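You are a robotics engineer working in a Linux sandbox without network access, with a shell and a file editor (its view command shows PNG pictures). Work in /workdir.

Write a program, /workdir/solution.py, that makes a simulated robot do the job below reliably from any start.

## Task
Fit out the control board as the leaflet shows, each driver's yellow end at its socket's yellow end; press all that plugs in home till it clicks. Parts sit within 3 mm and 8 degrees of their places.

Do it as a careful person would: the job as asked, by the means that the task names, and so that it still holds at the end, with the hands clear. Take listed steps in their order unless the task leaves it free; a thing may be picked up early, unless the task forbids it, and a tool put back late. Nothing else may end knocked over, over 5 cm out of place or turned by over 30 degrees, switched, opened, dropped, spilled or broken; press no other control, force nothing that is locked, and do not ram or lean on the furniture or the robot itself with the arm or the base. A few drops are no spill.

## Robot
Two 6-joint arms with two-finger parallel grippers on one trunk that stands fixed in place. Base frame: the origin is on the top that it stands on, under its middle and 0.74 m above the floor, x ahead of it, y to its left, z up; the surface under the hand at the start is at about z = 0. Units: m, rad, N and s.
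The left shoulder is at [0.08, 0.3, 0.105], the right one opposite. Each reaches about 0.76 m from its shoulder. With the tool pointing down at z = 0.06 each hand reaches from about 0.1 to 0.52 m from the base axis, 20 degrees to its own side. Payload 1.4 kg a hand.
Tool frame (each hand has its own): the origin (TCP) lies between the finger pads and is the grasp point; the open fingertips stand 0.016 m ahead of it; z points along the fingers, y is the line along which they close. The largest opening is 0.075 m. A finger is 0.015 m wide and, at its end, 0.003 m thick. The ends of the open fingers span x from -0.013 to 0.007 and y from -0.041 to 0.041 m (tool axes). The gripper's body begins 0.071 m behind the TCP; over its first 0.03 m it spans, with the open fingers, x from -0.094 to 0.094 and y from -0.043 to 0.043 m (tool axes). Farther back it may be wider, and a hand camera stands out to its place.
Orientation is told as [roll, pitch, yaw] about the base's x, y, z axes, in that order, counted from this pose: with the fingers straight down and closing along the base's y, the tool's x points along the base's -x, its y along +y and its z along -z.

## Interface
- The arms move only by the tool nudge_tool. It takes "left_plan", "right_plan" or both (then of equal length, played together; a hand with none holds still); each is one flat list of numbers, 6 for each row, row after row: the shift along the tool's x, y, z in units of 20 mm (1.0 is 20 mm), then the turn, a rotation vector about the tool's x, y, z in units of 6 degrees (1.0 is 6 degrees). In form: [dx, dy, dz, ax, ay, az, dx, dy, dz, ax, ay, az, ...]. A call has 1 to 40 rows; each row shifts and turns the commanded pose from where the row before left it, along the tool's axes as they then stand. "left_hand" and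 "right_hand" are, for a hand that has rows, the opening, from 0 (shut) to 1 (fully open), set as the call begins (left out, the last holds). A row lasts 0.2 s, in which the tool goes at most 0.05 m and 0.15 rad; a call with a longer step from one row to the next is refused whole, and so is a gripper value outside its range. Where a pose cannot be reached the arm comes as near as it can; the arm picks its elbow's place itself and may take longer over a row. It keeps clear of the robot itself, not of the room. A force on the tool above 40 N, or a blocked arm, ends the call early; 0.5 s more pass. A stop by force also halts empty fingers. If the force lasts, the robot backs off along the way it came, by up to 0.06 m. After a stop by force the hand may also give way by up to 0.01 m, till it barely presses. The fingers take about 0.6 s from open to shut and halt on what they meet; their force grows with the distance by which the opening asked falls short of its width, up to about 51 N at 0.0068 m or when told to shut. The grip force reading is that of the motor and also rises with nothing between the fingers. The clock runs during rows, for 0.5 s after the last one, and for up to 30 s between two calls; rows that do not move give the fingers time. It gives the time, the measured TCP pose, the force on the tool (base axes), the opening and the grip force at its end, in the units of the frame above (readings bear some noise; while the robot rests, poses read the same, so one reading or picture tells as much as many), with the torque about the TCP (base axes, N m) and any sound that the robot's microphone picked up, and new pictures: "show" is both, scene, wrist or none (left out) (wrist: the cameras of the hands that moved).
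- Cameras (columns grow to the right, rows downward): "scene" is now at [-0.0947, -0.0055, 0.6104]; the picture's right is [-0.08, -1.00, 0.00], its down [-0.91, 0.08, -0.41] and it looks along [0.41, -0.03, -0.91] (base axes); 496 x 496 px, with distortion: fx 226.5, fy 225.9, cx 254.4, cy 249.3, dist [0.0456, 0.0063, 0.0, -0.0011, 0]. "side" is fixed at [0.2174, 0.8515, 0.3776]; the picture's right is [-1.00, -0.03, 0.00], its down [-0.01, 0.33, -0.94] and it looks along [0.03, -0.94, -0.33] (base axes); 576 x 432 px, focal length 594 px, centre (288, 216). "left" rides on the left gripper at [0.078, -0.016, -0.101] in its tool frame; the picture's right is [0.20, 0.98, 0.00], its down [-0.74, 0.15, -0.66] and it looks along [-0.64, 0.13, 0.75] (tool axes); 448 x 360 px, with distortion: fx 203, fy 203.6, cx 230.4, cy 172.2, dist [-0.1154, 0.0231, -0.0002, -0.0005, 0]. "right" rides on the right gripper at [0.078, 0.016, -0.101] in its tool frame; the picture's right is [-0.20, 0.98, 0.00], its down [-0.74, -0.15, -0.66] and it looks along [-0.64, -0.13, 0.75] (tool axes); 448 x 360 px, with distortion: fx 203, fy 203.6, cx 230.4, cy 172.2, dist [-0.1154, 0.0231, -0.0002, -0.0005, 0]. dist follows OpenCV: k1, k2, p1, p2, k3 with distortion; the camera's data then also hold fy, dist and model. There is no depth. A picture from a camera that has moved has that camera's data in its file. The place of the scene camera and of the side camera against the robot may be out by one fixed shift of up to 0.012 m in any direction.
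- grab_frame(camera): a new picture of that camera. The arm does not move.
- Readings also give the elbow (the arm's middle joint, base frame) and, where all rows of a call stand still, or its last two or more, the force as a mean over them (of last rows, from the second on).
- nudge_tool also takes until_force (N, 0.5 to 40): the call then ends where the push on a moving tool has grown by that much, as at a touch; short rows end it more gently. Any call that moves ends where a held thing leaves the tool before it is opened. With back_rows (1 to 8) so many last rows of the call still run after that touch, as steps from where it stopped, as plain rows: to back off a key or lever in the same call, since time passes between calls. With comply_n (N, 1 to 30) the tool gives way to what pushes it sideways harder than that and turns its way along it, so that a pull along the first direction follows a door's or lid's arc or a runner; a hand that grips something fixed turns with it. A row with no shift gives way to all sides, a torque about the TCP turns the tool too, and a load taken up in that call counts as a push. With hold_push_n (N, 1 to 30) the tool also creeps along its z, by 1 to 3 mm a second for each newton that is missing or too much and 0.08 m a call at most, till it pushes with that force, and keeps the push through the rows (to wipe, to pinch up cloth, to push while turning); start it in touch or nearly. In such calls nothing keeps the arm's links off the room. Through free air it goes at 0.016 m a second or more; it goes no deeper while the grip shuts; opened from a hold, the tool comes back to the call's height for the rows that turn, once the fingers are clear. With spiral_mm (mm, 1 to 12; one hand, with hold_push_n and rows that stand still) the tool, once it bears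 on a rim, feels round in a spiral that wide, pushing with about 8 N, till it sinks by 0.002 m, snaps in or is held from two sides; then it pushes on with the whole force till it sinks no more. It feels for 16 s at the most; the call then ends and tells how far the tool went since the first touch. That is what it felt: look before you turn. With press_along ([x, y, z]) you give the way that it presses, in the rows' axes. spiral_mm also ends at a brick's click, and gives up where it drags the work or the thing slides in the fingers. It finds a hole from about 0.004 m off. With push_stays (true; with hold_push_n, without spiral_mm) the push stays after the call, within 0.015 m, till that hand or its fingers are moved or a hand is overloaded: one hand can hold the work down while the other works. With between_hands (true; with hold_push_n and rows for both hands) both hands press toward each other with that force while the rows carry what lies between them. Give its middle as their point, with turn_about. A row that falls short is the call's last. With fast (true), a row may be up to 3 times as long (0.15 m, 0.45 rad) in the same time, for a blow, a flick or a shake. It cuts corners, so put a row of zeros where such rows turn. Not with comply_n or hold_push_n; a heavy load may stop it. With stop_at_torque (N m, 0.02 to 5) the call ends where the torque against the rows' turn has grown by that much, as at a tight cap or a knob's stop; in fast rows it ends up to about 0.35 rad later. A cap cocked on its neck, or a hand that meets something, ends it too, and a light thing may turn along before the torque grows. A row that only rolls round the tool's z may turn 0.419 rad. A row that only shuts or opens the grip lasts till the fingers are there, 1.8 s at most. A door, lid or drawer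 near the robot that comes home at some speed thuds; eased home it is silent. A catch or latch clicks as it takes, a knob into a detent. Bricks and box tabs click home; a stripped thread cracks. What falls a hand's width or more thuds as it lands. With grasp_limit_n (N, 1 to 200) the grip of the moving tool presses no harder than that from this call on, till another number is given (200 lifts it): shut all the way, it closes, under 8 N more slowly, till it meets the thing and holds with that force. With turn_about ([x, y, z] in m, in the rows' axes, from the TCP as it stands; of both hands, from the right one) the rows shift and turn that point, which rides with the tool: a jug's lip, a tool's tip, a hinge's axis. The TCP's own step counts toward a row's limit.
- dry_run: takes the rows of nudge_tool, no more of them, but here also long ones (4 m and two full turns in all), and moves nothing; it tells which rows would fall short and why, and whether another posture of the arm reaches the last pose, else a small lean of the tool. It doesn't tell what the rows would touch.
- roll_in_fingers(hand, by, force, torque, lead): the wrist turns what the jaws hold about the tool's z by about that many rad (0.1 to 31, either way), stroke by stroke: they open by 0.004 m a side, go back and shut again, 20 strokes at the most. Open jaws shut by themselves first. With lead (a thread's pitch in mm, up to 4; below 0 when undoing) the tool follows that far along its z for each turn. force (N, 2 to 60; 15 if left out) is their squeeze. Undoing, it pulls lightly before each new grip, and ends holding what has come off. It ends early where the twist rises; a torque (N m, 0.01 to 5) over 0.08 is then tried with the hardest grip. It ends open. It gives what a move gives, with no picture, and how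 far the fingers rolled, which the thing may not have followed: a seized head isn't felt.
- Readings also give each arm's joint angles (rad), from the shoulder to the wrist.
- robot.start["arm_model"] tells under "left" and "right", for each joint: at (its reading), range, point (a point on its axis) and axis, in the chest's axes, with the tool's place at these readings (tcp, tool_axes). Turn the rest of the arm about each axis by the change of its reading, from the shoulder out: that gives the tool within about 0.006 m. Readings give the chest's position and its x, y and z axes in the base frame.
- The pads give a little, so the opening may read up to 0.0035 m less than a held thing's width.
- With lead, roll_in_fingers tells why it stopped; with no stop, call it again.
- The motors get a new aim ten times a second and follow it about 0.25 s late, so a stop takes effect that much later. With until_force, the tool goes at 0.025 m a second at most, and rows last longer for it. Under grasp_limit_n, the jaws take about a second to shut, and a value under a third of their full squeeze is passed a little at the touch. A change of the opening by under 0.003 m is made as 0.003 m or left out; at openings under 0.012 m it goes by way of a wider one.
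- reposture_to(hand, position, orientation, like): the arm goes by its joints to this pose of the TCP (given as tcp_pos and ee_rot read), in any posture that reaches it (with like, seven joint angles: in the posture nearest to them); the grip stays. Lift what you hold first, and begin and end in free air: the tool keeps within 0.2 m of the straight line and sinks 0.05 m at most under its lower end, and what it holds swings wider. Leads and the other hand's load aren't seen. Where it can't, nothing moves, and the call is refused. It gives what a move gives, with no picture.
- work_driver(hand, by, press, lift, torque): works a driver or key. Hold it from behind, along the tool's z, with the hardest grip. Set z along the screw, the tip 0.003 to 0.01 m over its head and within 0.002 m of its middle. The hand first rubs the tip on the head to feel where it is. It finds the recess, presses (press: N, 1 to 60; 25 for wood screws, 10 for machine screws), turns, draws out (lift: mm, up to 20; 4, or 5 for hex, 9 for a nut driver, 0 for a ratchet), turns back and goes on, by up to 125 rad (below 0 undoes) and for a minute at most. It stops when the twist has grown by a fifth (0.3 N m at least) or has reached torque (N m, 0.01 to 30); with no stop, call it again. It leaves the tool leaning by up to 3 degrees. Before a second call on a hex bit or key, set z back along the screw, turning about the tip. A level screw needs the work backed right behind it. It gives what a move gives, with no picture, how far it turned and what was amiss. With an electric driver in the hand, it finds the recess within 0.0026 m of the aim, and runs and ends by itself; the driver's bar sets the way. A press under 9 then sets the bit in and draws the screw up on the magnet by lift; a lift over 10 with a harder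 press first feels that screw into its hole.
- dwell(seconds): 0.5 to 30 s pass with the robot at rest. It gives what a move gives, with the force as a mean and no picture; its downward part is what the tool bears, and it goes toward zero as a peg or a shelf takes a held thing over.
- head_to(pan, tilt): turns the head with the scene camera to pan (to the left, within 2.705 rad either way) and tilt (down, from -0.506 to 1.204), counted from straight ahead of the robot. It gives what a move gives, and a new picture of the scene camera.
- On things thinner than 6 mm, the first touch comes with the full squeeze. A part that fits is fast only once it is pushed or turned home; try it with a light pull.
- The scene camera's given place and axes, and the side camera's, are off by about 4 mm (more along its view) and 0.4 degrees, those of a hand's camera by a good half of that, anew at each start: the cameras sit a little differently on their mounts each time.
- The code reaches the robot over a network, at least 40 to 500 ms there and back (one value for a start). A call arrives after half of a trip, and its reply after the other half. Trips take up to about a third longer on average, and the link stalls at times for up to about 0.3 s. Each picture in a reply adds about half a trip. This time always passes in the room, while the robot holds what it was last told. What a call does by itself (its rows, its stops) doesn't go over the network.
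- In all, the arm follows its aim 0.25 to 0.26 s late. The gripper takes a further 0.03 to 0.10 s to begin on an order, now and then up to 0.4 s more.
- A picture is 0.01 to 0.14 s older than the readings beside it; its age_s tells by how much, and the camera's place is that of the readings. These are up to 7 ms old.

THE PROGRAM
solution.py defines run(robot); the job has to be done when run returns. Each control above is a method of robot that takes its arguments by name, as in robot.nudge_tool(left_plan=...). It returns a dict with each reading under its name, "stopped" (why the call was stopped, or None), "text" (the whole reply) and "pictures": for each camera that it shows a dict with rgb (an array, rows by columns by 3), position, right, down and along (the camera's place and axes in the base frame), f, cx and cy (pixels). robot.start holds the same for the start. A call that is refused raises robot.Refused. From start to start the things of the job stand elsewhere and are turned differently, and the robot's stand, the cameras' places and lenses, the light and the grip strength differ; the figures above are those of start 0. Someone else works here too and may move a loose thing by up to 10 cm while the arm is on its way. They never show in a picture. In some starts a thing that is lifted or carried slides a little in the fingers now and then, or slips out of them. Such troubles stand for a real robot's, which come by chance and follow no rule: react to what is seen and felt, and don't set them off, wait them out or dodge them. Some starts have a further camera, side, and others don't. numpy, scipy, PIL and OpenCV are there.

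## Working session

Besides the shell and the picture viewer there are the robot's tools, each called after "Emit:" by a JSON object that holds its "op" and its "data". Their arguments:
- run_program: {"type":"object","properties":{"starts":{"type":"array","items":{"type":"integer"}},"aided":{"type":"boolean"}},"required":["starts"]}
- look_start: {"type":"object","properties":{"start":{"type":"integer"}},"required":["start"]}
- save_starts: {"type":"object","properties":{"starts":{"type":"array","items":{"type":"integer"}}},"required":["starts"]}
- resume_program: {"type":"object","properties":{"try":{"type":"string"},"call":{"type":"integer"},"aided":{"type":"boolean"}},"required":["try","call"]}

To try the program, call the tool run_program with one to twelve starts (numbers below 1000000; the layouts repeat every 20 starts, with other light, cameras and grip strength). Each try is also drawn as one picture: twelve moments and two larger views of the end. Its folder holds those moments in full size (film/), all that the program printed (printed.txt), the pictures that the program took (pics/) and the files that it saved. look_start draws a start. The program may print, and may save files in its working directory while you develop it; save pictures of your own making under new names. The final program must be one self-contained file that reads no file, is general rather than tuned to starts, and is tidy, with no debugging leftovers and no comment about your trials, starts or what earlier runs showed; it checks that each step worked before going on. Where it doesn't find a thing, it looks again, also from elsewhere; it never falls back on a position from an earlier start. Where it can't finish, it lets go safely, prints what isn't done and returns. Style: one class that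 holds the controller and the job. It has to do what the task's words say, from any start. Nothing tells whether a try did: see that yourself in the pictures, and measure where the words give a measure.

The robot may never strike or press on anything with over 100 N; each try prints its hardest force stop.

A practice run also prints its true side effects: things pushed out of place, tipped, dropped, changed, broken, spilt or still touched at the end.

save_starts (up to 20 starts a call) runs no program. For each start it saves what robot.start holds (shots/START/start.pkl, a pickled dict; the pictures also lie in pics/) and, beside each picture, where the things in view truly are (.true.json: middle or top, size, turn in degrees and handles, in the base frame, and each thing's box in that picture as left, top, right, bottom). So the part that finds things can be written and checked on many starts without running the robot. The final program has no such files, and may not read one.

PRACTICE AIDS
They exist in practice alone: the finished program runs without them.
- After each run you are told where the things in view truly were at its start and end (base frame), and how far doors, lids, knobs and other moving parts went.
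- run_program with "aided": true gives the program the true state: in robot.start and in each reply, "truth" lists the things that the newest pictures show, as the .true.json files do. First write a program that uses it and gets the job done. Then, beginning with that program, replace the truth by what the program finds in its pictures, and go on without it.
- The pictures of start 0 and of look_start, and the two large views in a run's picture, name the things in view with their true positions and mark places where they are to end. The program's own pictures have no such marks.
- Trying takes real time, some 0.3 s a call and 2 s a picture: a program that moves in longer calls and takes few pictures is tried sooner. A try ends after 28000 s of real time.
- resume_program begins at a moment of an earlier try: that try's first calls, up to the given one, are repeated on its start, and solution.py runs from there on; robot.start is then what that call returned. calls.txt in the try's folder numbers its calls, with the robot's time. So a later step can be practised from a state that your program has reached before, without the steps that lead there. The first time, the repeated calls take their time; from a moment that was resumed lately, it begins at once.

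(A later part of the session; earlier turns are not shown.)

```bash
cd /workdir; cat src/g_survey.py src/h_parts.py
```

```text
from f_motion import *

GROUNDS = [PAINT[name] for name in ('wood', 'grain', 'ply', 'paper')]
ON_TABLE = scatter([0.01, 0.01, 1e-4], [5e-4, 5e-4, 0.05])
PLAN_X, PLAN_Y = np.meshgrid(*map(np.arange, PLAN_LOW, PLAN_HIGH, [PLAN_CELL] * 2))


class Job(Job):
    # ------------------------------------------------------------ looking round

    def snap(self, name):
        """A new picture from a camera at rest."""
        if name == 'scene':
            return self.view_of(name, self.robot.grab_frame(camera=name)['pictures'][name])
        return self.view_of(name, self.nudge(name, show='wrist')['pictures'][name])

    def plan(self, views, height, paints, grounds=GROUNDS):
        return plan_of([(view, self.camera(view)) for view in views], height, paints, grounds)

    def find_board(self, view):
        """Searches a whole picture for the control board; tells whether it was found."""
        paints, before = ['pcb', 'black', 'yellow', 'case'], self.board.X
        plan = self.plan([self.masked(view, things=[self.leaflet])], 0.046, paints)
        for _, X in plan_search(plan, self.board.shape, paints, np.arange(60) * np.pi / 30)[:4]:
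            self.place(self.board, X, ON_TABLE)
            if self.sight_large(self.board, view):
                return True
        self.board.X = before
        return False

    def sight_board(self, view):
        """Measures the control board in a picture aimed at it, and searches for it if it has been moved."""
        if self.sight_large(self.board, view):
            return
        self.log('board lost')
        if not (self.find_board(self.snap('scene')) and self.sight_large(self.board, view) or self.find_board(view)):
            raise Setback('the control board is not where it was')

    def find_leaflet(self, view):
        plan = np.clip(3 * self.plan([self.masked(view, self.leaflet)], 0, ['paper'], GROUNDS[:3]), -1, 1)
        plan[PLAN_X < self.board.X[0, 3] + 0.06] = 0
        found = plan_search(np.concatenate([plan, -plan], -1), LEAFLET_FOOT, ['paper', 'wood'], np.radians(np.arange(-20, 21, 2)))
        self.place(self.leaflet, shifted(found[0][1], -0.008 * X_AXIS), 0)

    def from_above(self, hand, spot):
        """A picture of a spot on the table from well above."""
        self.viewpoint(hand, np.array([*spot, 0.035]), 0.22, 0.32, lambda side, far: 4 * (1 - side[:, 2]) + 3 * far)
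        return self.snap(hand)

    def overview(self, hand):
        """Pictures that cover a hand's side of the table; the arm is calibrated on the control board meanwhile."""
        views = [self.from_above(hand, self.board.X[:2, 3])]
        self.sight_board(views[0])
        for x, out in ((0.2, 0.17), (0.42, 0.2), (0.42, 0.38), (0.22, 0.38)):
            views.append(self.from_above(hand, (x, self.board.X[1, 3] + SIDE[hand] * out)))
            self.sight_large(self.board, views[-1])
        return [self.masked(view, things=[self.board, self.leaflet]) for view in views]

    def find_tray(self, hand, views):
        """Finds a parts board by its pink holders."""
        tray = self.trays[hand]
        plan = self.plan(views, 0.018, ['pink', 'ply'], [PAINT[name] for name in ('wood', 'grain', 'paper', 'orange', 'scarlet')])
        plan[..., 0] = 4 * np.maximum(plan[..., 0] - np.maximum(plan[..., 1], 0), -0.2)
        plan[..., 1] = 0.3 * np.clip(plan[..., 1], -0.3, 0.3)
        plan[SIDE[hand] * (PLAN_Y - self.board.X[1, 3]) < 0] = 0
        found = plan_search(plan, tray.shape, ['pink', 'ply'], np.radians(np.arange(-120, -59, 2)))
        self.place(tray, found[0][1], ON_TABLE)

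    def fence_in(self, tall):
        """Keeps the arms over the table, and above a height while it is unknown what stands there."""
        y = self.board.X[1, 3] / MM
        walls = [block((-300, 900), (y - 900, y - 640), (0, 900)), block((-300, 900), (y + 640, y + 900), (0, 900))]
        self.fences = [(solid(walls + [block((130, 800), (-900, 900), (-10, tall / MM))]), np.eye(4))]

    def first_look(self):
        """Sets the cameras' colours and finds the control board and the leaflet."""
        for name in ('scene', *HANDS):
            self.balance(name, self.robot.start['pictures'][name])
        scene = self.view_of('scene', self.robot.start['pictures']['scene'])
        self.find_board(scene)
        self.find_leaflet(scene)

    def survey(self):
        """Pictures of the whole table, in which the parts boards are found."""
        self.fence_in(0.065)
        for hand in HANDS:
            self.rest(hand)
        sweep = [self.masked(self.snap('scene'), things=[self.board, self.leaflet])]
        for hand in HANDS:
            views = self.overview(hand)
            mean = dict(self.reply['pictures'][hand], rgb=np.mean([view.rgb for view in views], 0) / self.gains[hand])
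            self.sight_fingers(self.view_of(hand, mean))
            self.find_tray(hand, views + sweep[:1])
            for view in views:
                self.sight_large(self.trays[hand], view)
            sweep += views
            self.rest(hand)
        self.fence_in(0)
        return sweep
from g_survey import *

SIGNS = dict(blue=1, red=1, scarlet=1, green=1, orange=1, purple=1, yellow=1, black=0.5, ivory=0.25)
QUARTER_TURNS = turn_of((spin(Z_AXIS, np.arange(4)[:, None] * np.pi / 2) @ facing(np.r_[np.eye(3), -np.eye(3)])).reshape(-1, 3, 3))
UNKNOWN_THING = solid([block((-14, 14), (-14, 14), (0, 45))])
BEDS = [PAINT[name] for name in ('wood', 'grain', 'ply', 'pink')]


def foreground(view):
    signs = np.clip(evidence(view.rgb, list(SIGNS), BEDS) - 0.5, 0, 1) * np.array([*SIGNS.values()], F32)
    return signs.max(-1) * view.open


def lying(shape, X):
    """How like a pose is to one in which the shape usually lies, from 0 to 1."""
    return max(0, (shape.ups @ X[2, :3]).max()) ** 20


def alike(a, b):
    return a.shape is b.shape and any(norm(turn_of((inv(a.X) @ b.X @ twin)[:3, :3])) < 0.5 for twin in a.shape.twins)


def distinct(ideas):
    """The best idea of each sort, the best first."""
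    ideas = sorted(ideas, key=lambda idea: -idea.value)
    return [idea for k, idea in enumerate(ideas) if not any(alike(idea, better) for better in ideas[:k])]


class Job(Job):
    # ------------------------------------------------------------ finding the parts

    def shot(self, view, spot, thing=None, radius=0.028):
        into = inv(self.camera(view))
        return Record(view=view, into=into, others=self.others(view, thing), grain=carry(into, spot)[2] / view.lens.f / MM,
                      grounds=[*grounds_round(view, carry(into, spot), radius), PAINT['pink']])

    def centred(self, views, spot):
        """The middle of what all pictures show near a spot."""
        steps = np.arange(-0.03, 0.031, 0.003)
        grid = np.stack(np.meshgrid(spot[0] + steps, spot[1] + steps, steps + 0.031), -1).reshape(21, -1, 3)
        mass = 1
        for view in views:
            px = pixels(view.lens, carry(inv(self.camera(view)), grid)).astype(F32)
            mass = mass * (0.02 + cv2.remap(blur(np.minimum(foreground(view), 0.7), 1), px, None, cv2.INTER_LINEAR))
        for _ in range(6):
            weight = mass * np.exp(-(norm(grid - spot) / 0.02) ** 2)
            spot = np.tensordot(weight, grid) / weight.sum()
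        return spot

    def worth(self, shots, shape, poses, reach=0):
        """The evidence for a shape in mm2 a picture, and the poses shifted to where it is best."""
        total, moved = 0, []
        for shot, X in zip(shots, poses):
            Y, value, _ = merit(shot.view, shape, shot.into @ X, shot.others, shot.grounds, reach)
            total += value * shot.grain ** 2
            moved.append(inv(shot.into) @ Y)
        return total / len(shots), moved

    def placed(self, shots, shape, X):
        """An idea of what lies where: a turned shape, shifted onto the pictures."""
        value, poses = self.worth(shots, shape, [X] * len(shots), 5)
        middles = carry(np.array(poses), shape.middle)
        rays = unit(middles - [inv(shot.into)[:3, 3] for shot in shots])
        across = 1.02 * np.eye(3) - rays[:, :, None] * rays[:, None]
        middle = np.linalg.solve(across.sum(0), np.einsum('nij,nj->i', across, middles))
        return Record(value=value * len(shots) + 150 * lying(shape, X), shape=shape, X=shifted(poses[0], middle - middles[0]))

    def refined(self, shots, idea, softs=(1.2,) * 4 + (0.5,) * 3 + (0,) * 4, flat=False):
        """An idea fitted closely, and rated by its colours, its edges and how flat it lies."""
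        shape, X, edges = idea.shape, idea.X, 0
        if flat:
            up = X[:3, :3] @ shape.ups[np.argmax(shape.ups @ X[2, :3])]
            X = twist(np.r_[0, 0, 0, np.cross(up, Z_AXIS)], carry(X, shape.middle)) @ X
        X, poses, cov = align_all(shots, shape, X, softs, 0.002 if flat else 0.4)
        for shot, Y in zip(shots, poses):
            middle = carry(shot.into @ Y, shape.middle)
            fit = compare(shot.view, shape, shot.into @ Y, shot.others, middle, 0)
            edges += fit.edges * shot.grain if fit else 0
        colour = self.worth(shots, shape, poses)[0]
        return Record(value=colour * len(shots) + 0.4 * edges + 150 * lying(shape, X), shape=shape, X=X, colour=colour, edges=edges)

    def recognise(self, views, spot, shapes):
        """What lies at the spot, and by how much that idea beats any other."""
        spot = self.centred(views, spot)
        shots = [self.shot(view, spot) for view in views]
        ideas = [self.placed(shots, shape, inv(shot.into) @ X) for shape in shapes for shot in shots[-2:]
                 for X in guesses(shot.view, shape, carry(shot.into, spot), shot.grounds, shot.into[:3, 2], 3)]
        ideas = distinct([self.refined(shots, idea) for idea in distinct(ideas)[:5]])
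        best = ideas[0]
        turned = [self.placed(shots, shape, best.X @ twist(np.r_[0, 0, 0, turn], shape.core))
                  for shape in shapes if shape.kind == best.shape.kind for turn in QUARTER_TURNS]
        ideas = distinct(ideas + [self.refined(shots, idea) for idea in distinct(turned)[:7] if not alike(idea, best)])
        ideas = distinct(ideas + [self.refined(shots, ideas[0], [0.5] * 3 + [0] * 7, flat) for flat in (False, True)])
        ideas[0].lead = ideas[0].value - max([0] + [idea.value for idea in ideas[1:]])
        ideas[0].ideas = ideas
        return ideas[0]

    def lay(self, part, X):
        """Takes a part to lie at a pose, at the height at which it rests on what is under it."""
        if part.shape.kind == 'stick' and X[2, 1] < 0:
            X = X @ HALF_TURN
        floors = joined([walls_of(TABLE, np.eye(4))] + [walls_of(t.shape, t.X) for t in self.trays.values()])
        lifts = np.arange(-0.0025, 0.0026, 0.00025)
        clear = clearance(floors, carry(X, part.shape.skin) + lifts[:, None, None] * Z_AXIS) > -0.0001
        rests = clear[-1] and not clear[0]
        self.place(part, shifted(X, rests * lifts[clear.argmax()] * Z_AXIS),
                   scatter([0.002, 0.002, 0.0005 if rests else 0.002], np.array([0.04, 0.04, 0.06]) * min(1, 0.04 / part.shape.radius)))

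    def find_bridge(self, bridge, views):
        """Finds the bridge, however it lies, in pictures from above."""
        shape, paints = bridge.shape, ['grey', 'black']
        plan = self.plan(views, 0.033, paints, BEDS) * self.area()[..., None]
        found = [plan_search(plan, shape, paints, np.arange(45) * np.pi / 22.5, spin(X_AXIS, roll))[0][1]
                 for roll in np.arange(5) * np.pi / 4]
        spot = np.median(carry(np.array(found), shape.middle), 0)
        shots = [Record(view=view, into=inv(self.camera(view)), others=self.others(view, bridge), grounds=BEDS, grain=1)
                 for view in views]
        shots = sorted(shots, key=lambda shot: -self.worth([shot], shape, found[:1], 10)[0])[:3]
        ideas = [self.refined(shots, self.placed(shots, shape, shifted(X, 0.004 * Z_AXIS)), [3] * 5 + [1.5] * 5 + [0.5] * 5)
                 for X in found]
        best = max(ideas, key=lambda idea: idea.value)
        self.log('bridge', [int(i.value) for i in ideas], best.X[:3, 3], best.X[2, :3])
        if best.value > 1000:
            self.lay(bridge, best.X)

    def area(self):
        """The cells of the plan where parts may lie."""
        return (PLAN_X > 0.125) & (PLAN_X < 0.6) & (abs(PLAN_Y - self.board.X[1, 3]) < 0.56)

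    def blobs(self, views):
        """Spots where the pictures show something unknown, the clearest first."""
        maps, strength, height, spots = [foreground(view) for view in views], 0, 0, []
        for level in (0.005, 0.015, 0.025, 0.04):
            total, weight = 0, 0.5
            for view, signs in zip(views, maps):
                px, shown = plan_pixels(view, self.camera(view), level)
                total, weight = total + cv2.remap(signs, px, None, cv2.INTER_LINEAR) * shown, weight + shown
            mean = blur((total / weight).astype(F32), 1.3) * self.area()
            height, strength = np.where(mean > strength, level, height), np.maximum(mean, strength)
        peaks = np.flatnonzero((strength == cv2.dilate(strength, np.ones((9, 9), np.uint8))) & (strength > 0.05))
        peaks = peaks[np.argsort(-strength.flat[peaks])]
        return [spot for spot in np.c_[PLAN_X.flat[peaks], PLAN_Y.flat[peaks], height.flat[peaks]] if self.vacant(spot)]

    def vacant(self, spot):
        """Whether a spot lies clear of all that is known, the parts boards aside."""
        known = [walls_of(t.shape, self.where(t)) for t in self.things if t.X is not None and t not in self.trays.values()]
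        return clearance(joined(known), spot + np.outer([0, 0.008], Z_AXIS)) > 0.008

    def hand_for(self, spot):
        return HANDS[int(spot[1] < 0)]

    def identify(self, spot):
        """Looks at a spot from several sides till it is clear which of the missing parts lies there, and how."""
        hand, views, sides, idea = self.hand_for(spot), [], [], None
        missing = {id(part.shape): part for part in self.parts if part.X is None and part.shape.kind != 'bridge'}

        def cost(side, far):
            if not sides:
                return 1.5 * (1 - side[:, 2]) + 8 * far
            total = 3 * np.maximum((side @ np.array(sides).T).max(1) - 0.55, 0) + 4 * np.maximum(0.5 - side[:, 2], 0) + 8 * far
            return total - (abs(side @ idea.X[:3, 0]) if idea else 0)

        self.rest(OTHER[hand])
        for _ in range(4):
            sides.append(self.viewpoint(hand, spot, 0.11, 0.19, cost))
            views.append(self.snap(hand))
            for thing in (self.board, self.trays[hand]):
                self.sight_large(thing, views[-1])
            view = self.masked(views[-1], things=[t for t in self.things if t not in self.trays.values()])
            seen = carry(inv(self.camera(view)), spot)
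            near = crop(foreground(view), window_of(view.lens, seen[None], 0.022 * view.lens.f / seen[2]))
            if near.sum() * (seen[2] / view.lens.f / MM) ** 2 < 25:
                return
            if len(views) > 1:
                idea = self.recognise(views, spot, [part.shape for part in missing.values()])
                self.log('idea', spot * 1e3, len(views), idea.shape.kind, idea.shape.colour, int(idea.value), int(idea.lead), idea.X[2, :3])
                if idea.value < 90 * len(views):
                    return
                spot = carry(idea.X, idea.shape.middle)
                if idea.lead > 120 and idea.value > 200 * len(views):
                    break
        if idea.value > 120 * len(views):
            self.lay(missing[id(idea.shape)], idea.X)

    def find_parts(self):
        """Looks over the table for the parts whose place is not known."""
        views, bridge = self.survey(), self.parts[-1]
        if bridge.X is None:
            self.find_bridge(bridge, views)
        known = [t for t in self.things if t not in self.trays.values()]
        spots, fences = self.blobs([self.masked(view, things=known) for view in views])[:24], self.fences
        self.log('spots', len(spots))
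        while spots and any(part.X is None for part in self.parts[:-1]):
            spot = spots.pop(0)
            self.fences = fences + [(UNKNOWN_THING, pose(p=other * [1, 1, 0])) for other in spots[:12] if norm(other - spot) > 0.03]
            try:
                self.identify(spot)
            except Setback as trouble:
                self.log('identify', trouble)
            spots = [other for other in spots if self.vacant(other)]
        self.fences = fences
```

```bash
cd /workdir; cat src/i_grasps.py src/j_handle.py; cat solution.py; cat dev/rec.py
```

```text
from h_parts import *

SLACK, LEAST_OPENING = 0.006, 0.013


def grasps_of(shape):
    """Ways to hold a part: the tool's pose in its frame, the width, the middle and the area of the contact."""
    low, high = shape.corners.min(1), shape.corners.max(1)
    cell, rows = max(MM, shape.radius / 50), []
    for axis in (1, 2) if shape.kind == 'bridge' else (0, 1):
        y = np.eye(3)[axis]
        steps = [np.arange(a + cell / 2, b, cell) if k != axis else [0] for k, (a, b) in enumerate(zip(low.min(0), high.max(0)))]
        points = np.stack(np.meshgrid(*steps), -1).reshape(-1, 3)
        inside = (((points[:, None] > low) & (points[:, None] < high)) | (y > 0)).all(-1)
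        faces = np.array([np.where(inside, reach, -1).max(1) for reach in (high[:, axis], -low[:, axis])])
        body = inside[:, low[:, 2] >= 0].any(1)
        for z in spin(y, np.arange(24) * np.pi / 12) @ np.roll(y, 1):
            for R in (np.c_[np.cross(way, z), way, z] for way in (y, -y)):
                P = points @ R
                (x0, _, z0), x1 = P[body].min(0), P[body, 0].max()
                if shape.kind == 'bridge':
                    z0 = P[body & (abs(points[:, 0]) < 0.02), 2].min()
                across, depth = np.meshgrid(np.linspace(-1, 1, 5) * min((x1 - x0) / 4, 0.02), [3.5, 4.5, 6, 8, 10.5, 14, 19])
                origins = np.c_[across.ravel() + (x0 + x1) / 2, np.zeros(depth.size), z0 + depth.ravel() * MM] - TIP
                x, back = P[:, 0] - origins[:, :1], TIP[2] - (P[:, 2] - origins[:, 2:])
                under = (back > 0) & (x < 0.0068) & (x > -0.0034 - 0.89 * back)
                reach = np.where(under, faces[:, None], -1).max(-1)
                touch = (under & body & (back < 0.023) & (x > -0.014)) & (faces[:, None] > reach[..., None] - 0.0012)
                area = touch.sum(-1).min(0) * (cell / MM) ** 2
                for k in np.flatnonzero((area > 22) & (reach.sum(0) < 0.06)):
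                    offset = y * (reach[0, k] - reach[1, k]) / 2
                    rows.append((pose(R, R @ origins[k] + offset), reach[:, k].sum(), points[touch[:, k].all(0) | touch[0, k]].mean(0) + offset, area[k]))
    G, width, contact, area = map(np.array, zip(*rows))
    firm = 25 / area + 10 * abs(contact[:, 0]) * (shape.kind == 'bridge')
    return Record(G=G, width=width, contact=contact, firm=firm, cost=firm)


def some(grasps, which, extra=0):
    """A choice of grasps, with more cost."""
    return Record(**{key: values[which] + (extra if key == 'cost' else 0) for key, values in vars(grasps).items()})


def backed(M, distance):
    return M @ pose(p=-distance * Z_AXIS)


def wide_of(width):
    return np.maximum(width + SLACK, LEAST_OPENING)


def pinch_cost(room, enough):
    """The cost of passing something with little room."""
    return np.maximum(1 - room / enough, 0) ** 2


class Job(Job):
    # ------------------------------------------------------------ choosing how to hold a part

    def grasps(self, shape):
        if shape.grasps is None:
            shape.grasps = grasps_of(shape)
        return shape.grasps

    def beam(self, grasps, count):
        """Cheap grasps of many sorts."""
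        return some(grasps, np.argsort(grasps.cost + 0.6 * self.rng.random(len(grasps.cost)))[:count])

    def workable(self, hand, grasps, X, lift, lean, walls):
        """The grasps that a hand can reach and leave at a part's pose and carry off by a lift; with their cost there."""
        M = X @ grasps.G
        q, reach = self.joints(hand, np.array([M, backed(M, 0.035), shifted(M, lift)]))
        tilt, reach = np.arccos(np.clip(-M[:, 2, 2], -1, 1)), reach.min(0)
        keep = (reach > 0.06) & (tilt < lean)
        grasps, q, M = some(grasps, keep, (tilt ** 2 + pinch_cost(reach, 0.25))[keep]), q[0, keep], M[keep]
        grasps.q = q
        if not keep.any():
            return grasps
        opening = wide_of(grasps.width)[:, None, None]
        room = self.room(hand, q, walls, opening, False, 0.006)
        aside = self.room(hand, self.joints(hand, shifted(M, 0.004 * Z_AXIS))[0], walls, opening, False, 0.006)
        keep = room > -0.0015
        return some(grasps, keep, (0.7 * pinch_cost(aside, 0.004) + 0.5 * pinch_cost(room, 0.0008))[keep])

    def picks(self, hand, part):
        return self.workable(hand, self.grasps(part.shape), self.where(part), 0.04 * Z_AXIS, 1.0, self.walls(None, [part]))

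    def fittings(self, hand, part, step, grasps):
        """The grasps with which a hand can plug a part in, each with the seat, in the board's frame, that it leads to."""
        found, walls = [], self.walls(None, [part])
        for twin in step.shape.twins[:1 if step.shape.kind == 'stick' else 2]:
            X = self.board.X @ step.seat @ twin
            fits = self.workable(hand, grasps, X, (step.shape.plug + 0.02) * unit(X[:3, 2] + Z_AXIS), 0.75, walls)
            aim = strain(hand, fits.q, X[:3, 3], -18 * X[:3, 2])
            fits.cost += 0.6 * fits.cost + 60 * norm(fits.contact[:, :2]) + 1.5 * norm(aim) + 3 * (joint_room(fits.q + aim) < 0.03)
            fits.seat = np.broadcast_to(step.seat @ twin, fits.G.shape)
            found.append(vars(fits))
        return Record(**{key: np.concatenate([fits[key] for fits in found]) for key in found[0]})

    def pass_costs(self, giver, given, taken):
        """For each pair of grasps: the cost of passing the part from the one to the other."""
        rel = inv(given.G)[:, None] @ taken.G
        cost, balls = np.full(rel.shape[:2], np.inf), self.close_balls[OTHER[giver]]
        planes, corners = walls_of(hand_shape(giver, 0, SLACK), np.eye(4))
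        pairs = np.argwhere(rel[..., 2, 2] < 0.35)
        for a, b in (chunk.T for chunk in np.array_split(pairs, len(pairs) // 200 + 1) if len(chunk)):
            points = carry(rel[a, b], balls.points + balls.sides * (taken.width[b, None, None] + SLACK / 2))
            body = clearance((planes[12:], corners[12:]), points[:, balls.radii > 0], 0.004, 0.01)
            points[..., 1] = abs(points[..., 1]) - given.width[a, None] / 2
            room = np.minimum(body, clearance((planes[6:12], corners[6:12]), points, balls.radii, 0.006))
            cost[a, b] = np.where(room > 0.0005, 1 + 2.5 * pinch_cost(room, 0.005), np.inf)
        return cost

    def best_plan(self, part, step):
        """The cheapest chain of (hand, grasp) that takes a part from where it is to its seat, and its cost."""
        every, plans = self.grasps(part.shape), []
        ends = {hand: self.beam(self.fittings(hand, part, step, every), 120) for hand in HANDS}
        starts = {part.holder: self.as_held(part)} if part.holder else {hand: self.picks(hand, part) for hand in HANDS}
        for passes in range(3):
            for hand, first in starts.items():
                if not len(first.cost) or passes + first.cost.min() > min([np.inf] + [plan.cost for plan in plans]) - 0.5 * passes:
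                    continue
                hands = [(hand, OTHER[hand])[k % 2] for k in range(passes + 1)]
                layers = [self.beam(first, 120), self.beam(every, 200)][:passes] + [ends[hands[-1]]] if passes else [
                    self.fittings(hand, part, step, first)]
                if not len(layers[-1].cost):
                    continue
                total, back = layers[0].cost, []
                for giver, given, taken in zip(hands, layers, layers[1:]):
                    sums = total[:, None] + self.pass_costs(giver, given, taken) + taken.cost
                    total, back = sums.min(0), [sums.argmin(0)] + back
                chosen = [total.argmin()]
                for links in back:
                    chosen.insert(0, links[chosen[0]])
                plans.append(Record(cost=total.min(), hands=hands, grasps=[some(*pair) for pair in zip(layers, chosen)]))
        return min(plans, key=lambda plan: plan.cost, default=Record(cost=np.inf))

    def as_held(self, part):
        return Record(G=inv(part.X)[None], width=part.grasp.width[None], contact=part.grasp.contact[None],
                      cost=np.array([part.grasp.firm]))
from i_grasps import *

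IN_FINGERS = scatter([0.0012, 0.0004, 0.0012], [0.025, 0.07, 0.025])
SLIPS = {None: scatter([0.004, 0.004, 0.0003], [0.03, 0.03, 0.15]), 'board': scatter([0.0015, 0.0015, 0.004], [0.1, 0.1, 0.06]),
         **dict.fromkeys(HANDS, scatter([0.003, 0.0003, 0.003], [0.02, 0.2, 0.02]))}
SOFTS = [(1.2, 4), (0.5, 3), (0, 4)]


def support(fit, miss, cov):
    """The log likelihood of a fit, if the belief that it misses has this covariance."""
    pull, firm = fit.pull + fit.info @ miss, np.eye(6) + cov @ fit.info
    return (pull @ np.linalg.solve(firm, cov @ pull) - np.linalg.slogdet(firm)[1]) / 2


class Job(Job):
    # ------------------------------------------------------------ taking and passing a part

    def sight_part(self, part, view):
        """Measures a part in a picture; tells whether it is there, or None if the picture cannot show it."""
        belief, others, shape = self.belief(part, view), self.others(view, part), part.shape
        own, slip = belief.J[:, part.cells], SLIPS[part.holder]
        wide = Record(X=belief.X, pivot=belief.pivot, cov=belief.cov + own @ slip @ own.T)
        grounds = grounds_round(view, belief.pivot, min(1.5 * shape.radius, 0.05))
        X, _, area = merit(view, shape, belief.X, others, grounds, 12)
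        if area < 80:
            return None
        fits = [align(view, shape, start, others, wide, SOFTS) for start in (belief.X, X)]
        fits = [fit for fit in fits if fit]
        for fit in fits:
            _, fit.colour, fit.area = merit(view, shape, fit.X, others, grounds)
        fit = max(fits, key=lambda fit: fit.colour + 0.5 * fit.edges, default=None)
        if fit is None:
            return False
        miss = gap(fit.X, belief.X, belief.pivot)
        odds = support(fit, miss, wide.cov) - support(fit, miss, belief.cov)
        self.log('part', part.name, part.holder, view.name, 'area', int(area), 'colour', fit.colour / (fit.area + 1), 'edges', fit.edges / (fit.area + 1), 'cost', fit.cost, 'miss', miss * 1e3, 'odds', odds)
        if fit.colour + 0.5 * fit.edges < 0.2 * area:
            return False
        if odds > 4:
            self.loosen(part, slip)
        self.fuse(part, view, fit, belief.pivot)
        return True

    def look(self, hand, part):
        """A picture from a hand, in which the boards and a part are measured."""
        view = self.snap(hand)
        for thing in (self.board, *self.trays.values()):
            self.sight_large(thing, view)
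        seen = self.sight_part(part, view)
        self.shown(view, part)
        return seen

    def settle(self, hand, M, within=0.0005, tries=4):
        """Moves the tool straight to a pose, and makes up for what its soft joints leave."""
        for _ in range(tries):
            miss = gap(M, self.tool(hand), M[:3, 3])
            if norm(miss[:3]) + 0.02 * norm(miss[3:]) < within:
                break
            stopped = self.slide(hand, M)
            if stopped:
                raise Setback(f'the {hand} hand was stopped: {stopped}')
        miss = gap(M, self.tool(hand), M[:3, 3])
        self.log('settle', hand, _, miss * 1e3)
        return norm(miss[:3])

    def go(self, hand, M):
        q, reach = self.joints(hand, M)
        if reach < 0:
            raise Setback(f'the {hand} hand cannot reach there')
        self.travel(hand, q)

    def fingers(self, hand, opening):
        self.nudge(hand, STILL, opening)

    def take(self, hand, part, grasp):
        """Brings open fingers round a part, looking at it on the way, and shuts them."""
        depth = min(TIP[2] - carry(inv(grasp.G), part.shape.verts)[:, 2].min(), 0.025)
        self.fingers(hand, wide_of(grasp.width))
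        self.go(hand, backed(self.where(part) @ grasp.G, depth + 0.03))
        for back in (depth + 0.004, depth + 0.004, 0):
            if self.look(hand, part) is False and part.holder is None:
                part.X = None
                raise Setback(f'the {part.name} is not where it was')
            miss = self.settle(hand, backed(self.where(part) @ grasp.G, back))
        if miss > 0.003:
            raise Setback(f'the {hand} hand is held off the {part.name}')
        self.fingers(hand, 0)
        self.log('shut', hand, self.opening[hand] * 1e3, grasp.width * 1e3, self.reply[hand + '_gripper_force'])
        if not -0.0045 < self.opening[hand] - grasp.width < 0.002 or self.opening[hand] < 0.0004:
            self.fingers(hand, wide_of(grasp.width))
            raise Setback(f'the {hand} hand has missed the {part.name}')
        off = gap(inv(self.tool(hand)) @ self.where(part), inv(grasp.G), np.zeros(3))
        self.place(part, twist(off * [1, 0, 1, 0, 1, 0], np.zeros(3)) @ inv(grasp.G), IN_FINGERS, hand)
        part.grasp = grasp

    def pick(self, hand, part, grasp):
        self.rest(OTHER[hand])
        self.take(hand, part, grasp)
        self.settle(hand, shifted(self.tool(hand), 0.04 * Z_AXIS), tries=1)
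        self.look(hand, part)

    def meeting(self, part, grasp, count=20000):
        """A posture for the hand that holds a part, in which the other can take it."""
        giver, taker = part.holder, OTHER[part.holder]
        turns = facing(self.rng.normal(size=(count, 3))) @ spin(Z_AXIS, self.rng.uniform(-np.pi, np.pi, count))
        M = pose(turns, self.rng.uniform((0.2, -0.12, 0.12), (0.38, 0.12, 0.27), (count, 3)))
        N = M @ part.X @ grasp.G
        keep = (joints_for(giver, M)[1] > 0.1) & (joints_for(taker, N)[1] > 0.1)
        (a, reach_a), (b, reach_b) = (self.joints(hand, np.array([T[keep], backed(T[keep], 0.055)])) for hand, T in ((giver, M), (taker, N)))
        cost = 3 * pinch_cost(np.minimum(reach_a, reach_b).min(0), 0.35) + 0.2 * norm((a[0] - self.q[giver]) * JOINT_WEIGHTS) + 3 * M[keep, 2, 3]
        walls = self.walls(None)
        for k in np.argsort(cost)[:60]:
            if min(self.room(giver, a[:, k], walls).min(), self.room(taker, b[:, k], walls).min()) < 0.025:
                continue
            arms = [self.arm_shapes(hand, Record(q={hand: q[0, k]}, opening=self.opening))[:-1] for hand, q in ((giver, a), (taker, b))]
            if all(self.room(hand, q[:, k], joined([walls_of(*link) for link in arm])).min() > 0.025
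                   for hand, q, arm in zip((taker, giver), (b, a), arms)):
                return a[0, k]
        raise Setback('the hands find no place to meet')

    def pass_on(self, part, grasp):
        giver, taker, width = part.holder, OTHER[part.holder], part.grasp.width
        self.rest(taker)
        self.travel(giver, self.meeting(part, grasp))
        self.look(giver, part)
        self.take(taker, part, grasp)
        self.fingers(giver, wide_of(width))
        self.settle(giver, backed(self.tool(giver), 0.045), tries=1)
        for hand in (taker, giver):
            self.look(hand, part)
        self.rest(giver)

    # ------------------------------------------------------------ plugging a part in

    def tool_for(self, part, seat, lift):
        """The tool's pose that puts its part over the seat."""
        return self.board.X @ seat @ pose(p=lift * Z_AXIS) @ inv(part.X)

    def watch(self, part):
        """Brings the free hand's camera to see a held part from another side; tells whether it could."""
        hand, spot = OTHER[part.holder], self.middle(part)
        own = unit(carry(self.tool(part.holder), self.mounts[part.holder][:3, 3]) - spot)
        try:
            self.viewpoint(hand, spot, 0.11, 0.2, lambda side, far: 3 * (side @ own) ** 2 + 3 * (side[:, 2] - 0.45) ** 2 + 10 * far, part)
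        except Setback:
            return False
        return True

    def press(self, hand, point, way, travel, forces):
        """Moves the tool along a way, presses there ever harder till it clicks, and lets off; tells whether it clicked."""
        clicks, aim = self.clicks, self.q[hand]
        touch = self.joints(hand, shifted(self.tool(hand), way * travel))[0]
        for force in forces:
            aim, before = touch + strain(hand, touch, point, way * force), aim
            path = np.r_[self.leg(hand, before, touch, 0.004)[:-1], self.leg(hand, touch, aim, 0.008, 0.04)] if force == forces[0] else self.leg(hand, before, aim, 0.008, 0.04)
            stopped = self.follow(hand, np.r_[path, [aim] * 2])
            self.log('press', force, np.array(self.reply[hand + '_mean force']), gap(self.tool(hand), self.links(hand, touch)[-1], point) * 1e3, self.reply.get('heard', ''), (stopped or '')[:70])
            if stopped:
                return self.clicks > clicks
            if self.clicks > clicks or norm(gap(self.tool(hand), self.links(hand, touch)[-1], point)[:3]) > 0.012:
                break
        self.follow(hand, self.leg(hand, aim, self.q[hand], 0.02, 0.08))
        return self.clicks > clicks

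    def seat_error(self, part, seat):
        """How a part lies against its seat, in the seat's axes."""
        return gap(inv(self.board.X @ seat) @ self.where(part), np.eye(4), np.zeros(3))

    def plug_in(self, part, seat):
        hand, plug = part.holder, part.shape.plug
        self.rest(OTHER[hand])
        self.go(hand, shifted(self.tool_for(part, seat, plug + 0.004), 0.035 * Z_AXIS))
        view = self.snap(hand)
        self.sight_board(view)
        self.sight_part(part, view)
        self.settle(hand, self.tool_for(part, seat, plug + 0.004), 0.001)
        eyes = [hand] + [OTHER[hand]] * self.watch(part)

        def depth():
            for eye in eyes:
                self.look(eye, part)
            self.log('SEAT', self.seat_error(part, seat) * 1e3)
            return plug - self.seat_error(part, seat)[2]

        depth()
        for _ in range(5):
            self.settle(hand, self.tool_for(part, seat, plug + 0.0015), 0.0005, 6)
            X = self.where(part)
            clicked = self.press(hand, X[:3, 3], -X[:3, 2], 0.0045, [6])
            if depth() > 0.0015 or clicked:
                break
            self.settle(hand, self.where(part) @ pose(p=0.003 * Z_AXIS) @ inv(part.X), 0.001, 2)
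        X = self.where(part)
        clicked = clicked or self.press(hand, X[:3, 3], -X[:3, 2], 0, [10, 14, 18, 22])
        depth()
        self.fingers(hand, wide_of(part.grasp.width))
        self.place(part, inv(self.board.X) @ self.where(part), scatter(0.001, 0.04), 'board')
        self.settle(hand, backed(self.tool(hand), 0.035), tries=1)
        depth()
        self.rest(OTHER[hand])
        if not clicked and part.shape.kind not in ('bridge', 'stick'):
            self.press_home(part, seat)

    def press_home(self, part, seat, count=1500):
        """Presses on a part's top with shut fingers."""
        top = carry(self.where(part), part.shape.top)
        way, options = -(self.board.X @ seat)[:3, 2], []
        for hand in HANDS:
            R = facing(way + 0.25 * self.rng.normal(size=(count, 3))) @ spin(Z_AXIS, self.rng.uniform(-np.pi, np.pi, count))
            tips = TIP + np.clip((way @ R)[:, :1] * 0.03, -0.004, 0.004) * X_AXIS
            M = pose(R, top - (R @ tips[..., None])[..., 0])
            q, reach = self.joints(hand, np.array([M, shifted(M, -0.03 * way), shifted(M, 0.006 * way)]))
            aim = strain(hand, q[0], top, 30 * way)
            cost = 4 * norm(aim) + pinch_cost(reach.min(0), 0.25) + 0.1 * norm((q[0] - self.q[hand]) * JOINT_WEIGHTS)
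            order = [k for k in np.argsort(cost) if reach[:, k].min() > 0.05 and joint_room(q[2, k] + aim[k]) > 0.03][:40]
            if order:
                room = self.room(hand, q[2, order], self.walls(None, [part]), 0)
                options += [(cost[k] + 2 * pinch_cost(r, 0.008), hand, inv(self.where(part)) @ M[k]) for k, r in zip(order, room) if r > 0.002]
        if not options:
            raise Setback(f'no hand can press on the {part.name}')
        cost, hand, G = min(options, key=lambda option: option[0])
        self.log('press home', hand, cost)
        self.rest(OTHER[hand])
        self.fingers(hand, 0)
        self.go(hand, shifted(self.where(part) @ G, -0.025 * way))
        for back in (0.008, 0.002):
            self.look(hand, part)
            self.settle(hand, shifted(self.where(part) @ G, -back * way), 0.0008)
        clicked = self.press(hand, carry(self.where(part), part.shape.top), way, 0.002, [12, 18, 22, 25, 28, 31, 34, 37])
        if clicked:
            self.place(part, seat, scatter(0.001, 0.02), 'board')
        self.settle(hand, shifted(self.tool(hand), -0.025 * way), tries=1)
        self.look(hand, part)
        self.log('SEAT', self.seat_error(part, seat) * 1e3, clicked)

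    def fit(self, step):
        for _ in range(8):
            parts = [p for p in self.parts if p.shape is step.shape and p.holder != 'board' and p.X is not None]
            if not parts:
                return False
            part = max(parts, key=lambda p: p.holder is not None)
            plan = self.best_plan(part, step)
            if not np.isfinite(plan.cost):
                return False
            self.log('PLAN', step.name, plan.cost, plan.hands, [g.cost for g in plan.grasps])
            try:
                if part.holder is None:
                    self.pick(plan.hands[0], part, plan.grasps[0])
                elif len(plan.hands) > 1:
                    self.pass_on(part, plan.grasps[1])
                else:
                    self.plug_in(part, plan.grasps[0].seat)
                    return True
            except Setback as trouble:
                self.log('SETBACK', trouble)
                return False
        return False

    def shown(self, view, part):
        pass
import sys; sys.path[:0]=['/workdir/dev']
from rec import *
from j_handle import *
def run(robot):
    cv2.setNumThreads(1); robot=Recorder(robot); j=Job(); j.setup(robot); logger(j); shower(j)
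    j.first_look(); j.find_parts()
    print('missing',[p.name for p in j.parts if p.X is None],'cpu',int(time.process_time()))
    for k in (0,5,8,9,11,10):
        save(j,f'job_{robot.n}.pkl'); step=j.steps[k]
        ok=j.fit(step); print(step.name,ok)
        if not ok and any(j.held(h) for h in HANDS): break
import os; os.environ["OPENBLAS_NUM_THREADS"]="1"
import sys,pickle,time; sys.path[:0]=['/workdir/src','/workdir/dev']
import numpy as np
np.set_printoptions(precision=2,suppress=True,linewidth=200)
class Recorder:
    def __init__(s,robot):
        s.robot=robot; s.start=robot.start; s.Refused=robot.Refused; s.f=open('log.pkl','wb'); s.n=0; s.put('start',{},robot.start)
    def put(s,*a): pickle.dump(a,s.f); s.f.flush()
    def __getattr__(s,name):
        def call(**kw):
            r=getattr(s.robot,name)(**kw); s.n+=1; s.put(name,kw,r); return r
        return call
def load(run):
    out=[]
    with open(f'/workdir/runs/{run}/log.pkl','rb') as f:
        while True:
            try: out.append(pickle.load(f))
            except Exception: return out
def logger(j,name='notes.txt'):
    f=open(name,'w')
    def log(*w): print('%.0f'%j.reply.get('time_s',0),getattr(j.robot,'n',0),*[np.round(x,2) if isinstance(x,(float,np.ndarray,np.floating)) else x for x in w],file=f,flush=True)
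    j.log=log
def save(j,path):
    d={k:v for k,v in vars(j).items() if k not in('robot','log','lenses','shown')}; d['reply']={k:v for k,v in j.reply.items() if k!='pictures'}
    S=[(t.shape,t.shape.stencils,t.shape.grasps) for t in j.things]
    for sh,*_ in S: sh.stencils=sh.grasps=None
    pickle.dump(d,open(path,'wb'))
    for sh,st,gr in S: sh.stencils,sh.grasps=st,gr
def restore(cls,path,robot=None):
    j=cls(); vars(j).update(pickle.load(open(path,'rb'))); j.robot=robot; j.lenses={}; return j
class Replay:
    """Feeds recorded replies back, from call number first on."""
    class Refused(Exception): pass
    class End(BaseException): pass
    def __init__(s,run,first=0): s.L=load(run); s.start=s.L[0][2]; s.n=first
    def __getattr__(s,name):
        def call(**kw):
            s.n+=1
            if s.n>=len(s.L) or s.L[s.n][0]!=name or set(s.L[s.n][1])!=set(kw): raise Replay.End(s.n)
            return s.L[s.n][2]
        return call
def shower(j):
    """Saves a zoomed overlay for each look."""
    import cv2; from mont import overlay,zoom; from d_vision import window_of,carry,inv,crop
    os.makedirs('look',exist_ok=True)
    def shown(view,part):
        if part.X is None: return
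        m=carry(inv(j.camera(view)),j.middle(part)); w=window_of(view.lens,m[None],45 if part.shape.radius<.05 else 180)
        if np.diff(w,axis=0).min()<10: return
        f=3 if part.shape.radius<.05 else 1
        im=np.hstack([zoom(np.clip(crop(view.rgb,w),0,255).astype(np.uint8),f),overlay(j,view,[part,j.board],f,w)])
        cv2.imwrite('look/%04d_%s.jpg'%(j.robot.n,view.name),im[...,::-1],[1,92])
    j.shown=shown
```

```bash
cd /workdir; cat dev/fake.py dev/tfake.py dev/t23.py dev/t32.py dev/t33.py dev/mont.py dev/notes.sh dev/sub.py; ls runs | tail -30; ls shots | head -30; df -h /workdir | tail -1
```

```text
"""Kinematic stand-in for the robot, drawn with my own models."""
from rec import *
from e_filter import *
import json,copy
def truth(s):
    out=[]
    for c in ('scene','left','right'):
        for t in json.load(open(f'/workdir/shots/{s}/pics/000_{c}.true.json'))['things']:
            if not any(t['name']==u['name'] and t['centre']==u['centre'] for u in out): out.append(t)
    return out
class Fake:
    class Refused(Exception): pass
    def __init__(s,n,seed=0):
        st=pickle.load(open(f'/workdir/shots/{n}/start.pkl','rb')); s.st=st; s.rng=np.random.default_rng(seed); s.t=0; s.calls=0; s.pics=0
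        s.j=j=Job(); j.setup(Record(start=st)); j.things=[]; s.aim={h:tool_reading(st,h) for h in HANDS}
        for h in HANDS: j.state[FIRST[h]+OFFSET]=s.rng.normal(size=6)*.015; j.state[FIRST[h]+MOUNT]=s.rng.normal(size=6)*.002
        def add(name,shape,X): t=Record(name=name,shape=shape,X=X,holder=None,cells=np.arange(0)); j.things.append(t); return t
        fz=['red','blue','green']; lf=False
        for t in truth(n):
            c=np.array(t['centre']); Rz=spin(Z_AXIS,np.radians(t['yaw'])); X=pose(Rz,[*c[:2],0]); nm=t['name']
            if nm=='control board': s.board=add(nm,board_shape(),shifted(X,.0029*Z_AXIS)); yb=c[1]
            elif nm=='leaflet': lf=add(nm,solid([wedge((0,0,193,-210,210),(267,186,195,-210,210),'paper')]),X@pose(spin(Z_AXIS,np.pi/2),[0,-.0965,0]))
            elif nm=='parts board': add(nm,parts_board_shape('left' if t['size'][0]<.23 else 'right'),X)
            else:
                sh={'axis':lambda:driver_shape('blue'),'extr':lambda:driver_shape('red'),'blad':lambda:fuse_shape(fz.pop().replace('red','scarlet')),'bed ':relay_shape,'radi':radio_shape,'memo':stick_shape,'fan ':bridge_shape}[nm[:4]]()
                tl=np.radians(t['tilt']); R=Rz@(spin(X_AXIS,tl) if nm[:4] in('memo','fan ') or t['tilt']>150 else spin(Y_AXIS,tl))
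                if nm[:4]=='memo': R=Rz@spin(X_AXIS,tl)
                add(nm,sh,pose(R,c-R@sh.middle))
        if not lf: add('leaflet',solid([wedge((0,0,193,-210,210),(267,186,195,-210,210),'paper')]),pose(p=[s.board.X[0,3]+.16,yb+.05,0]))
        s.start=s.reply(('scene',)+HANDS)
    def picture(s,name):
        s.pics+=1; j=s.j; p=dict(s.st['pictures'][name]); v=j.view_of(name,p); C=j.camera(v); lens=v.lens; win=np.array([(0,0),lens.size])
        shapes=[(t.shape,j.where(t)) for t in j.things]+j.arm_shapes('left')+j.arm_shapes('right')
        img=np.zeros((lens.size[1]*2,lens.size[0]*2,3),F32)+PAINT['wood']; best=np.zeros(img.shape[:2],F32)
        for sh,X in shapes:
            w=window_of(lens,carry(inv(C)@X,sh.verts),30)
            if np.diff(w,axis=0).min()<1: continue
            k,n=render(lens,w,sh,inv(C)@X); m=n>crop(best,w,2)
            up=[1,1]+[.72+.28*([-X[2,0],X[2,0],-X[2,1],X[2,1],-X[2,2],X[2,2],0][q[1]]) for q in sh.keys[2:]]
            col=sh.colours*np.array(up,F32)[:,None]; col[1]=50; crop(img,w,2)[m]=col[k[m]]; crop(best,w,2)[m]=n[m]
        p['rgb']=np.clip(blur(halved(img),.6)+s.rng.normal(size=v.rgb.shape)*2,0,255).astype(np.uint8)
        if name!='scene':
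            G=tool_at(name,j.q[name])@j.mounts[name]; p.update(position=G[:3,3],right=G[:3,0],down=G[:3,1],along=G[:3,2])
        return p
    def reply(s,show=(),**more):
        r=dict(stopped=None,text='',time_s=s.t,pictures={n:s.picture(n) for n in show})
        for h in HANDS:
            M=tool_at(h,s.j.q[h]); R=M[:3,:3]@DOWN
            r.update({h+'_tcp_pos':M[:3,3],h+'_ee_rot':[np.arctan2(R[2,1],R[2,2]),-np.arcsin(R[2,0]),np.arctan2(R[1,0],R[0,0])],h+'_gripper_width':s.j.opening[h],
                      h+'_contact_force':[0,0,0],h+'_mean force':[0,0,0],h+'_gripper_force':40 if any(t.holder==h for t in s.j.things) else 0})
        r.update(more); return r
    def grab_frame(s,camera): return dict(pictures={camera:s.picture(camera)})
    def fingers(s,h,w):
        j=s.j; M=j.tool(h)
        for t in j.things:
            if getattr(t.shape,'skin',None) is None: continue
            X=inv(M)@j.where(t); P=carry(X,t.shape.skin); P=P[(P[:,2]<.0152)&(P[:,2]>-.02)&(P[:,0]<.007)&(P[:,0]>-.0053+(P[:,2]-.0137)*.89)&(abs(P[:,1])<j.opening[h]/2+.002)]
            if len(P) and np.ptp(P[:,1])>w:
                if not any(u.holder==OTHER[h] for u in [t]): X[1,3]-=(P[:,1].max()+P[:,1].min())/2
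                t.also=t.holder if t.holder not in(None,h) else getattr(t,'also',None); t.X,t.holder=X,h; j.opening[h]=np.ptp(P[:,1])-.001; return
            if t.holder==h: t.X,t.holder=j.where(t),None
        j.opening[h]=w
    def nudge_tool(s,show=None,**kw):
        s.calls+=1; moved=[]
        for h in HANDS:
            if h+'_plan' not in kw: continue
            rows=np.reshape(kw[h+'_plan'],(-1,6)); moved.append(h); s.t+=.2*len(rows)+.7
            assert 1<=len(rows)<=40 and norm(rows[:,:3]).max()<=2.5 and norm(rows[:,3:]).max()*np.radians(6)<=.15,(len(rows),norm(rows[:,:3]).max(),norm(rows[:,3:]).max())
            if h+'_hand' in kw: s.fingers(h,kw[h+'_hand']*.075)
            for r in rows:
                s.aim[h]=s.aim[h]@pose(rot(r[3:]*np.radians(6)),r[:3]*.02); q,room=joints_for(h,s.aim[h])
                if room<-.03: print('FAKE: out of reach',h,q,room); s.aim[h]=tool_at(h,s.j.q[h]); break
                s.j.q[h]=q
        return s.reply({'wrist':moved,'both':moved+['scene'],'scene':['scene']}.get(show,()))
import sys,os; sys.path[:0]=['/workdir/dev','/workdir']
from fake import *
import solution
os.makedirs('/tmp/fk',exist_ok=True); os.chdir('/tmp/fk')
for n in sys.argv[1:]:
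    r=Fake(int(n)); r.start['truth']=truth(int(n)); solution.run(r); print(n,'sim',r.t,r.calls,r.pics)
from rec import *
from i_grasps import *
import glob
cv2.setNumThreads(1)
for s in sys.argv[1:]:
    j=restore(Job,glob.glob(f'runs/012_start{s}/job_*.pkl')[0]); j.close_balls={h:hand_balls(h,(.004,.016,.05)) for h in HANDS}; out=[]; t0=time.process_time()
    for p in j.parts:
        p.shape.grasps=None
        if p.X is not None: j.lay(p,p.X)
    for step,part in zip(j.steps,j.parts):
        if part.X is not None:
            P=j.best_plan(part,step)
            if np.isfinite(P.cost):
                tl=lambda X,g:int(np.degrees(np.arccos(-(X@g.G)[2,2])))
                out.append('%s:%.1f %s %d/%d'%(step.name[:3],P.cost,''.join(h[0].upper()+'xyz'[abs(g.G[:3,1]).argmax()] for h,g in zip(P.hands,P.grasps)),tl(part.X,P.grasps[0]),tl(j.board.X@P.grasps[-1].seat,P.grasps[-1])))
            else: out.append(step.name[:3]+':NONE picks %s'%[len(j.picks(h,part).cost) for h in HANDS])
        j.place(part,step.seat,0,'board')
    print(s,' | '.join(out),'%ds'%(time.process_time()-t0),flush=True)
from rec import *
from j_handle import *
cv2.setNumThreads(1)
j=restore(Job,'runs/017_start0/job_425.pkl',Replay('017_start0',425)); j.log=lambda *a:None
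def watch(part):
    self=j; hand, spot = OTHER[part.holder], self.middle(part); count=4000; rows=(-.6,-.25)
    side, distance = unit(self.rng.normal(size=(count, 3))), self.rng.uniform(.11, .2, count)
    ray = np.c_[self.rng.uniform(-0.5, 0.5, count), self.rng.uniform(*rows, count), np.ones(count)]
    R = facing(-side) @ spin(Z_AXIS, self.rng.uniform(-np.pi, np.pi, count)) @ np.swapaxes(facing(ray), 1, 2)
    q, reach = self.joints(hand, pose(R, spot + side * distance[:, None]) @ inv(self.mount(hand, self.state)))
    some=np.flatnonzero(reach>.08); walls, screens = self.walls(hand), self.walls(hand, [part])
    sight = spot + side[some, None] * np.linspace(0.18 * distance[some], distance[some], 20).T[..., None]
    a,b=self.room(hand, q[some], walls),clearance(screens, sight)
    print(len(some),(a>.02).sum(),(a>.01).sum(),(b>.002).sum(),((a>.02)&(b>.002)).sum()); raise SystemExit
j.watch=watch
j.fit(j.steps[9])
from rec import *
from j_handle import *
j=restore(Job,'runs/017_start2/job_449.pkl'); step=j.steps[10]; part=j.parts[10]; g=j.grasps(part.shape)
print(part.X, [len(j.picks(h,part).cost) for h in HANDS],[len(j.fittings(h,part,step,g).cost) for h in HANDS], j.board.X@step.seat)
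import sys,pickle,cv2,numpy as np
def mont(ims,cols,path,labels=None):
    h=max(i.shape[0] for i in ims); w=max(i.shape[1] for i in ims)
    out=np.zeros((h*((len(ims)+cols-1)//cols),w*cols,3),np.uint8)
    for k,i in enumerate(ims):
        i=np.ascontiguousarray(i[...,::-1]).astype(np.uint8)
        if labels: cv2.putText(i,str(labels[k]),(2,13),0,0.45,(0,0,0),3); cv2.putText(i,str(labels[k]),(2,13),0,0.45,(0,255,255),1)
        out[k//cols*h:k//cols*h+i.shape[0],k%cols*w:k%cols*w+i.shape[1]]=i
    cv2.imwrite(path,out)
def zoom(im,f): return cv2.resize(im,None,fx=f,fy=f,interpolation=cv2.INTER_CUBIC)
def overlay(j,v,things=None,f=2,window=None,hands=True):
    from d_vision import render,inv,crop
    lens=v.lens; w=np.array([(0,0),lens.size]) if window is None else window
    im=cv2.resize(np.clip(crop(v.rgb,w),0,255).astype(np.uint8),None,fx=f,fy=f,interpolation=cv2.INTER_CUBIC); C=inv(j.camera(v))
    for t in things or j.things:
        if t.X is None or t.name=='leaflet': continue
        k,_=render(lens,w,t.shape,C@j.where(t),j.others(v,t)); k=cv2.resize(k,im.shape[1::-1],interpolation=cv2.INTER_NEAREST)
        e=np.zeros(k.shape,bool); e[1:]|=(k[1:]!=k[:-1])&(k[1:]!=1)&(k[:-1]!=1); e[:,1:]|=(k[:,1:]!=k[:,:-1])&(k[:,1:]!=1)&(k[:,:-1]!=1)
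        im[e]=im[e]*.35+np.array((0,255,255))*.65
    return im
#!/bin/bash
# notes.sh run pattern
grep -a "$2" /workdir/runs/$1/notes.txt | sed 's/np.float64//g; s/\(\.[0-9][0-9]\)[0-9]*/\1/g; s/  */ /g; s/\[ /[/g' | cut -c1-${3:-170}
def sub(path,a,b,n=1):
    path='/workdir/'+path; s=open(path).read(); assert a in s,(path,a); open(path,'w').write(s.replace(a,b,n))
def between(path,a,b,new):
    path='/workdir/'+path; s=open(path).read(); i=s.index(a); k=s.index(b,i) if b else len(s); open(path,'w').write(s[:i]+new+s[k:])
009_start3
009_start7
009_start9
010_start3
010_start7
010_start9
011_start1
011_start12
011_start13
011_start18
011_start19
011_start5
011_start9
012_start0
012_start1
012_start2
012_start3
012_start4
012_start5
012_start6
012_start7
012_start8
012_start9
013_start0
013_start3
014_start0
015_start0
016_start0
017_start0
017_start2
0
1
10
11
12
13
14
15
16
17
18
19
2
3
4
5
6
7
8
9
/dev/vda        252G  5.5G   76G   7% /
```

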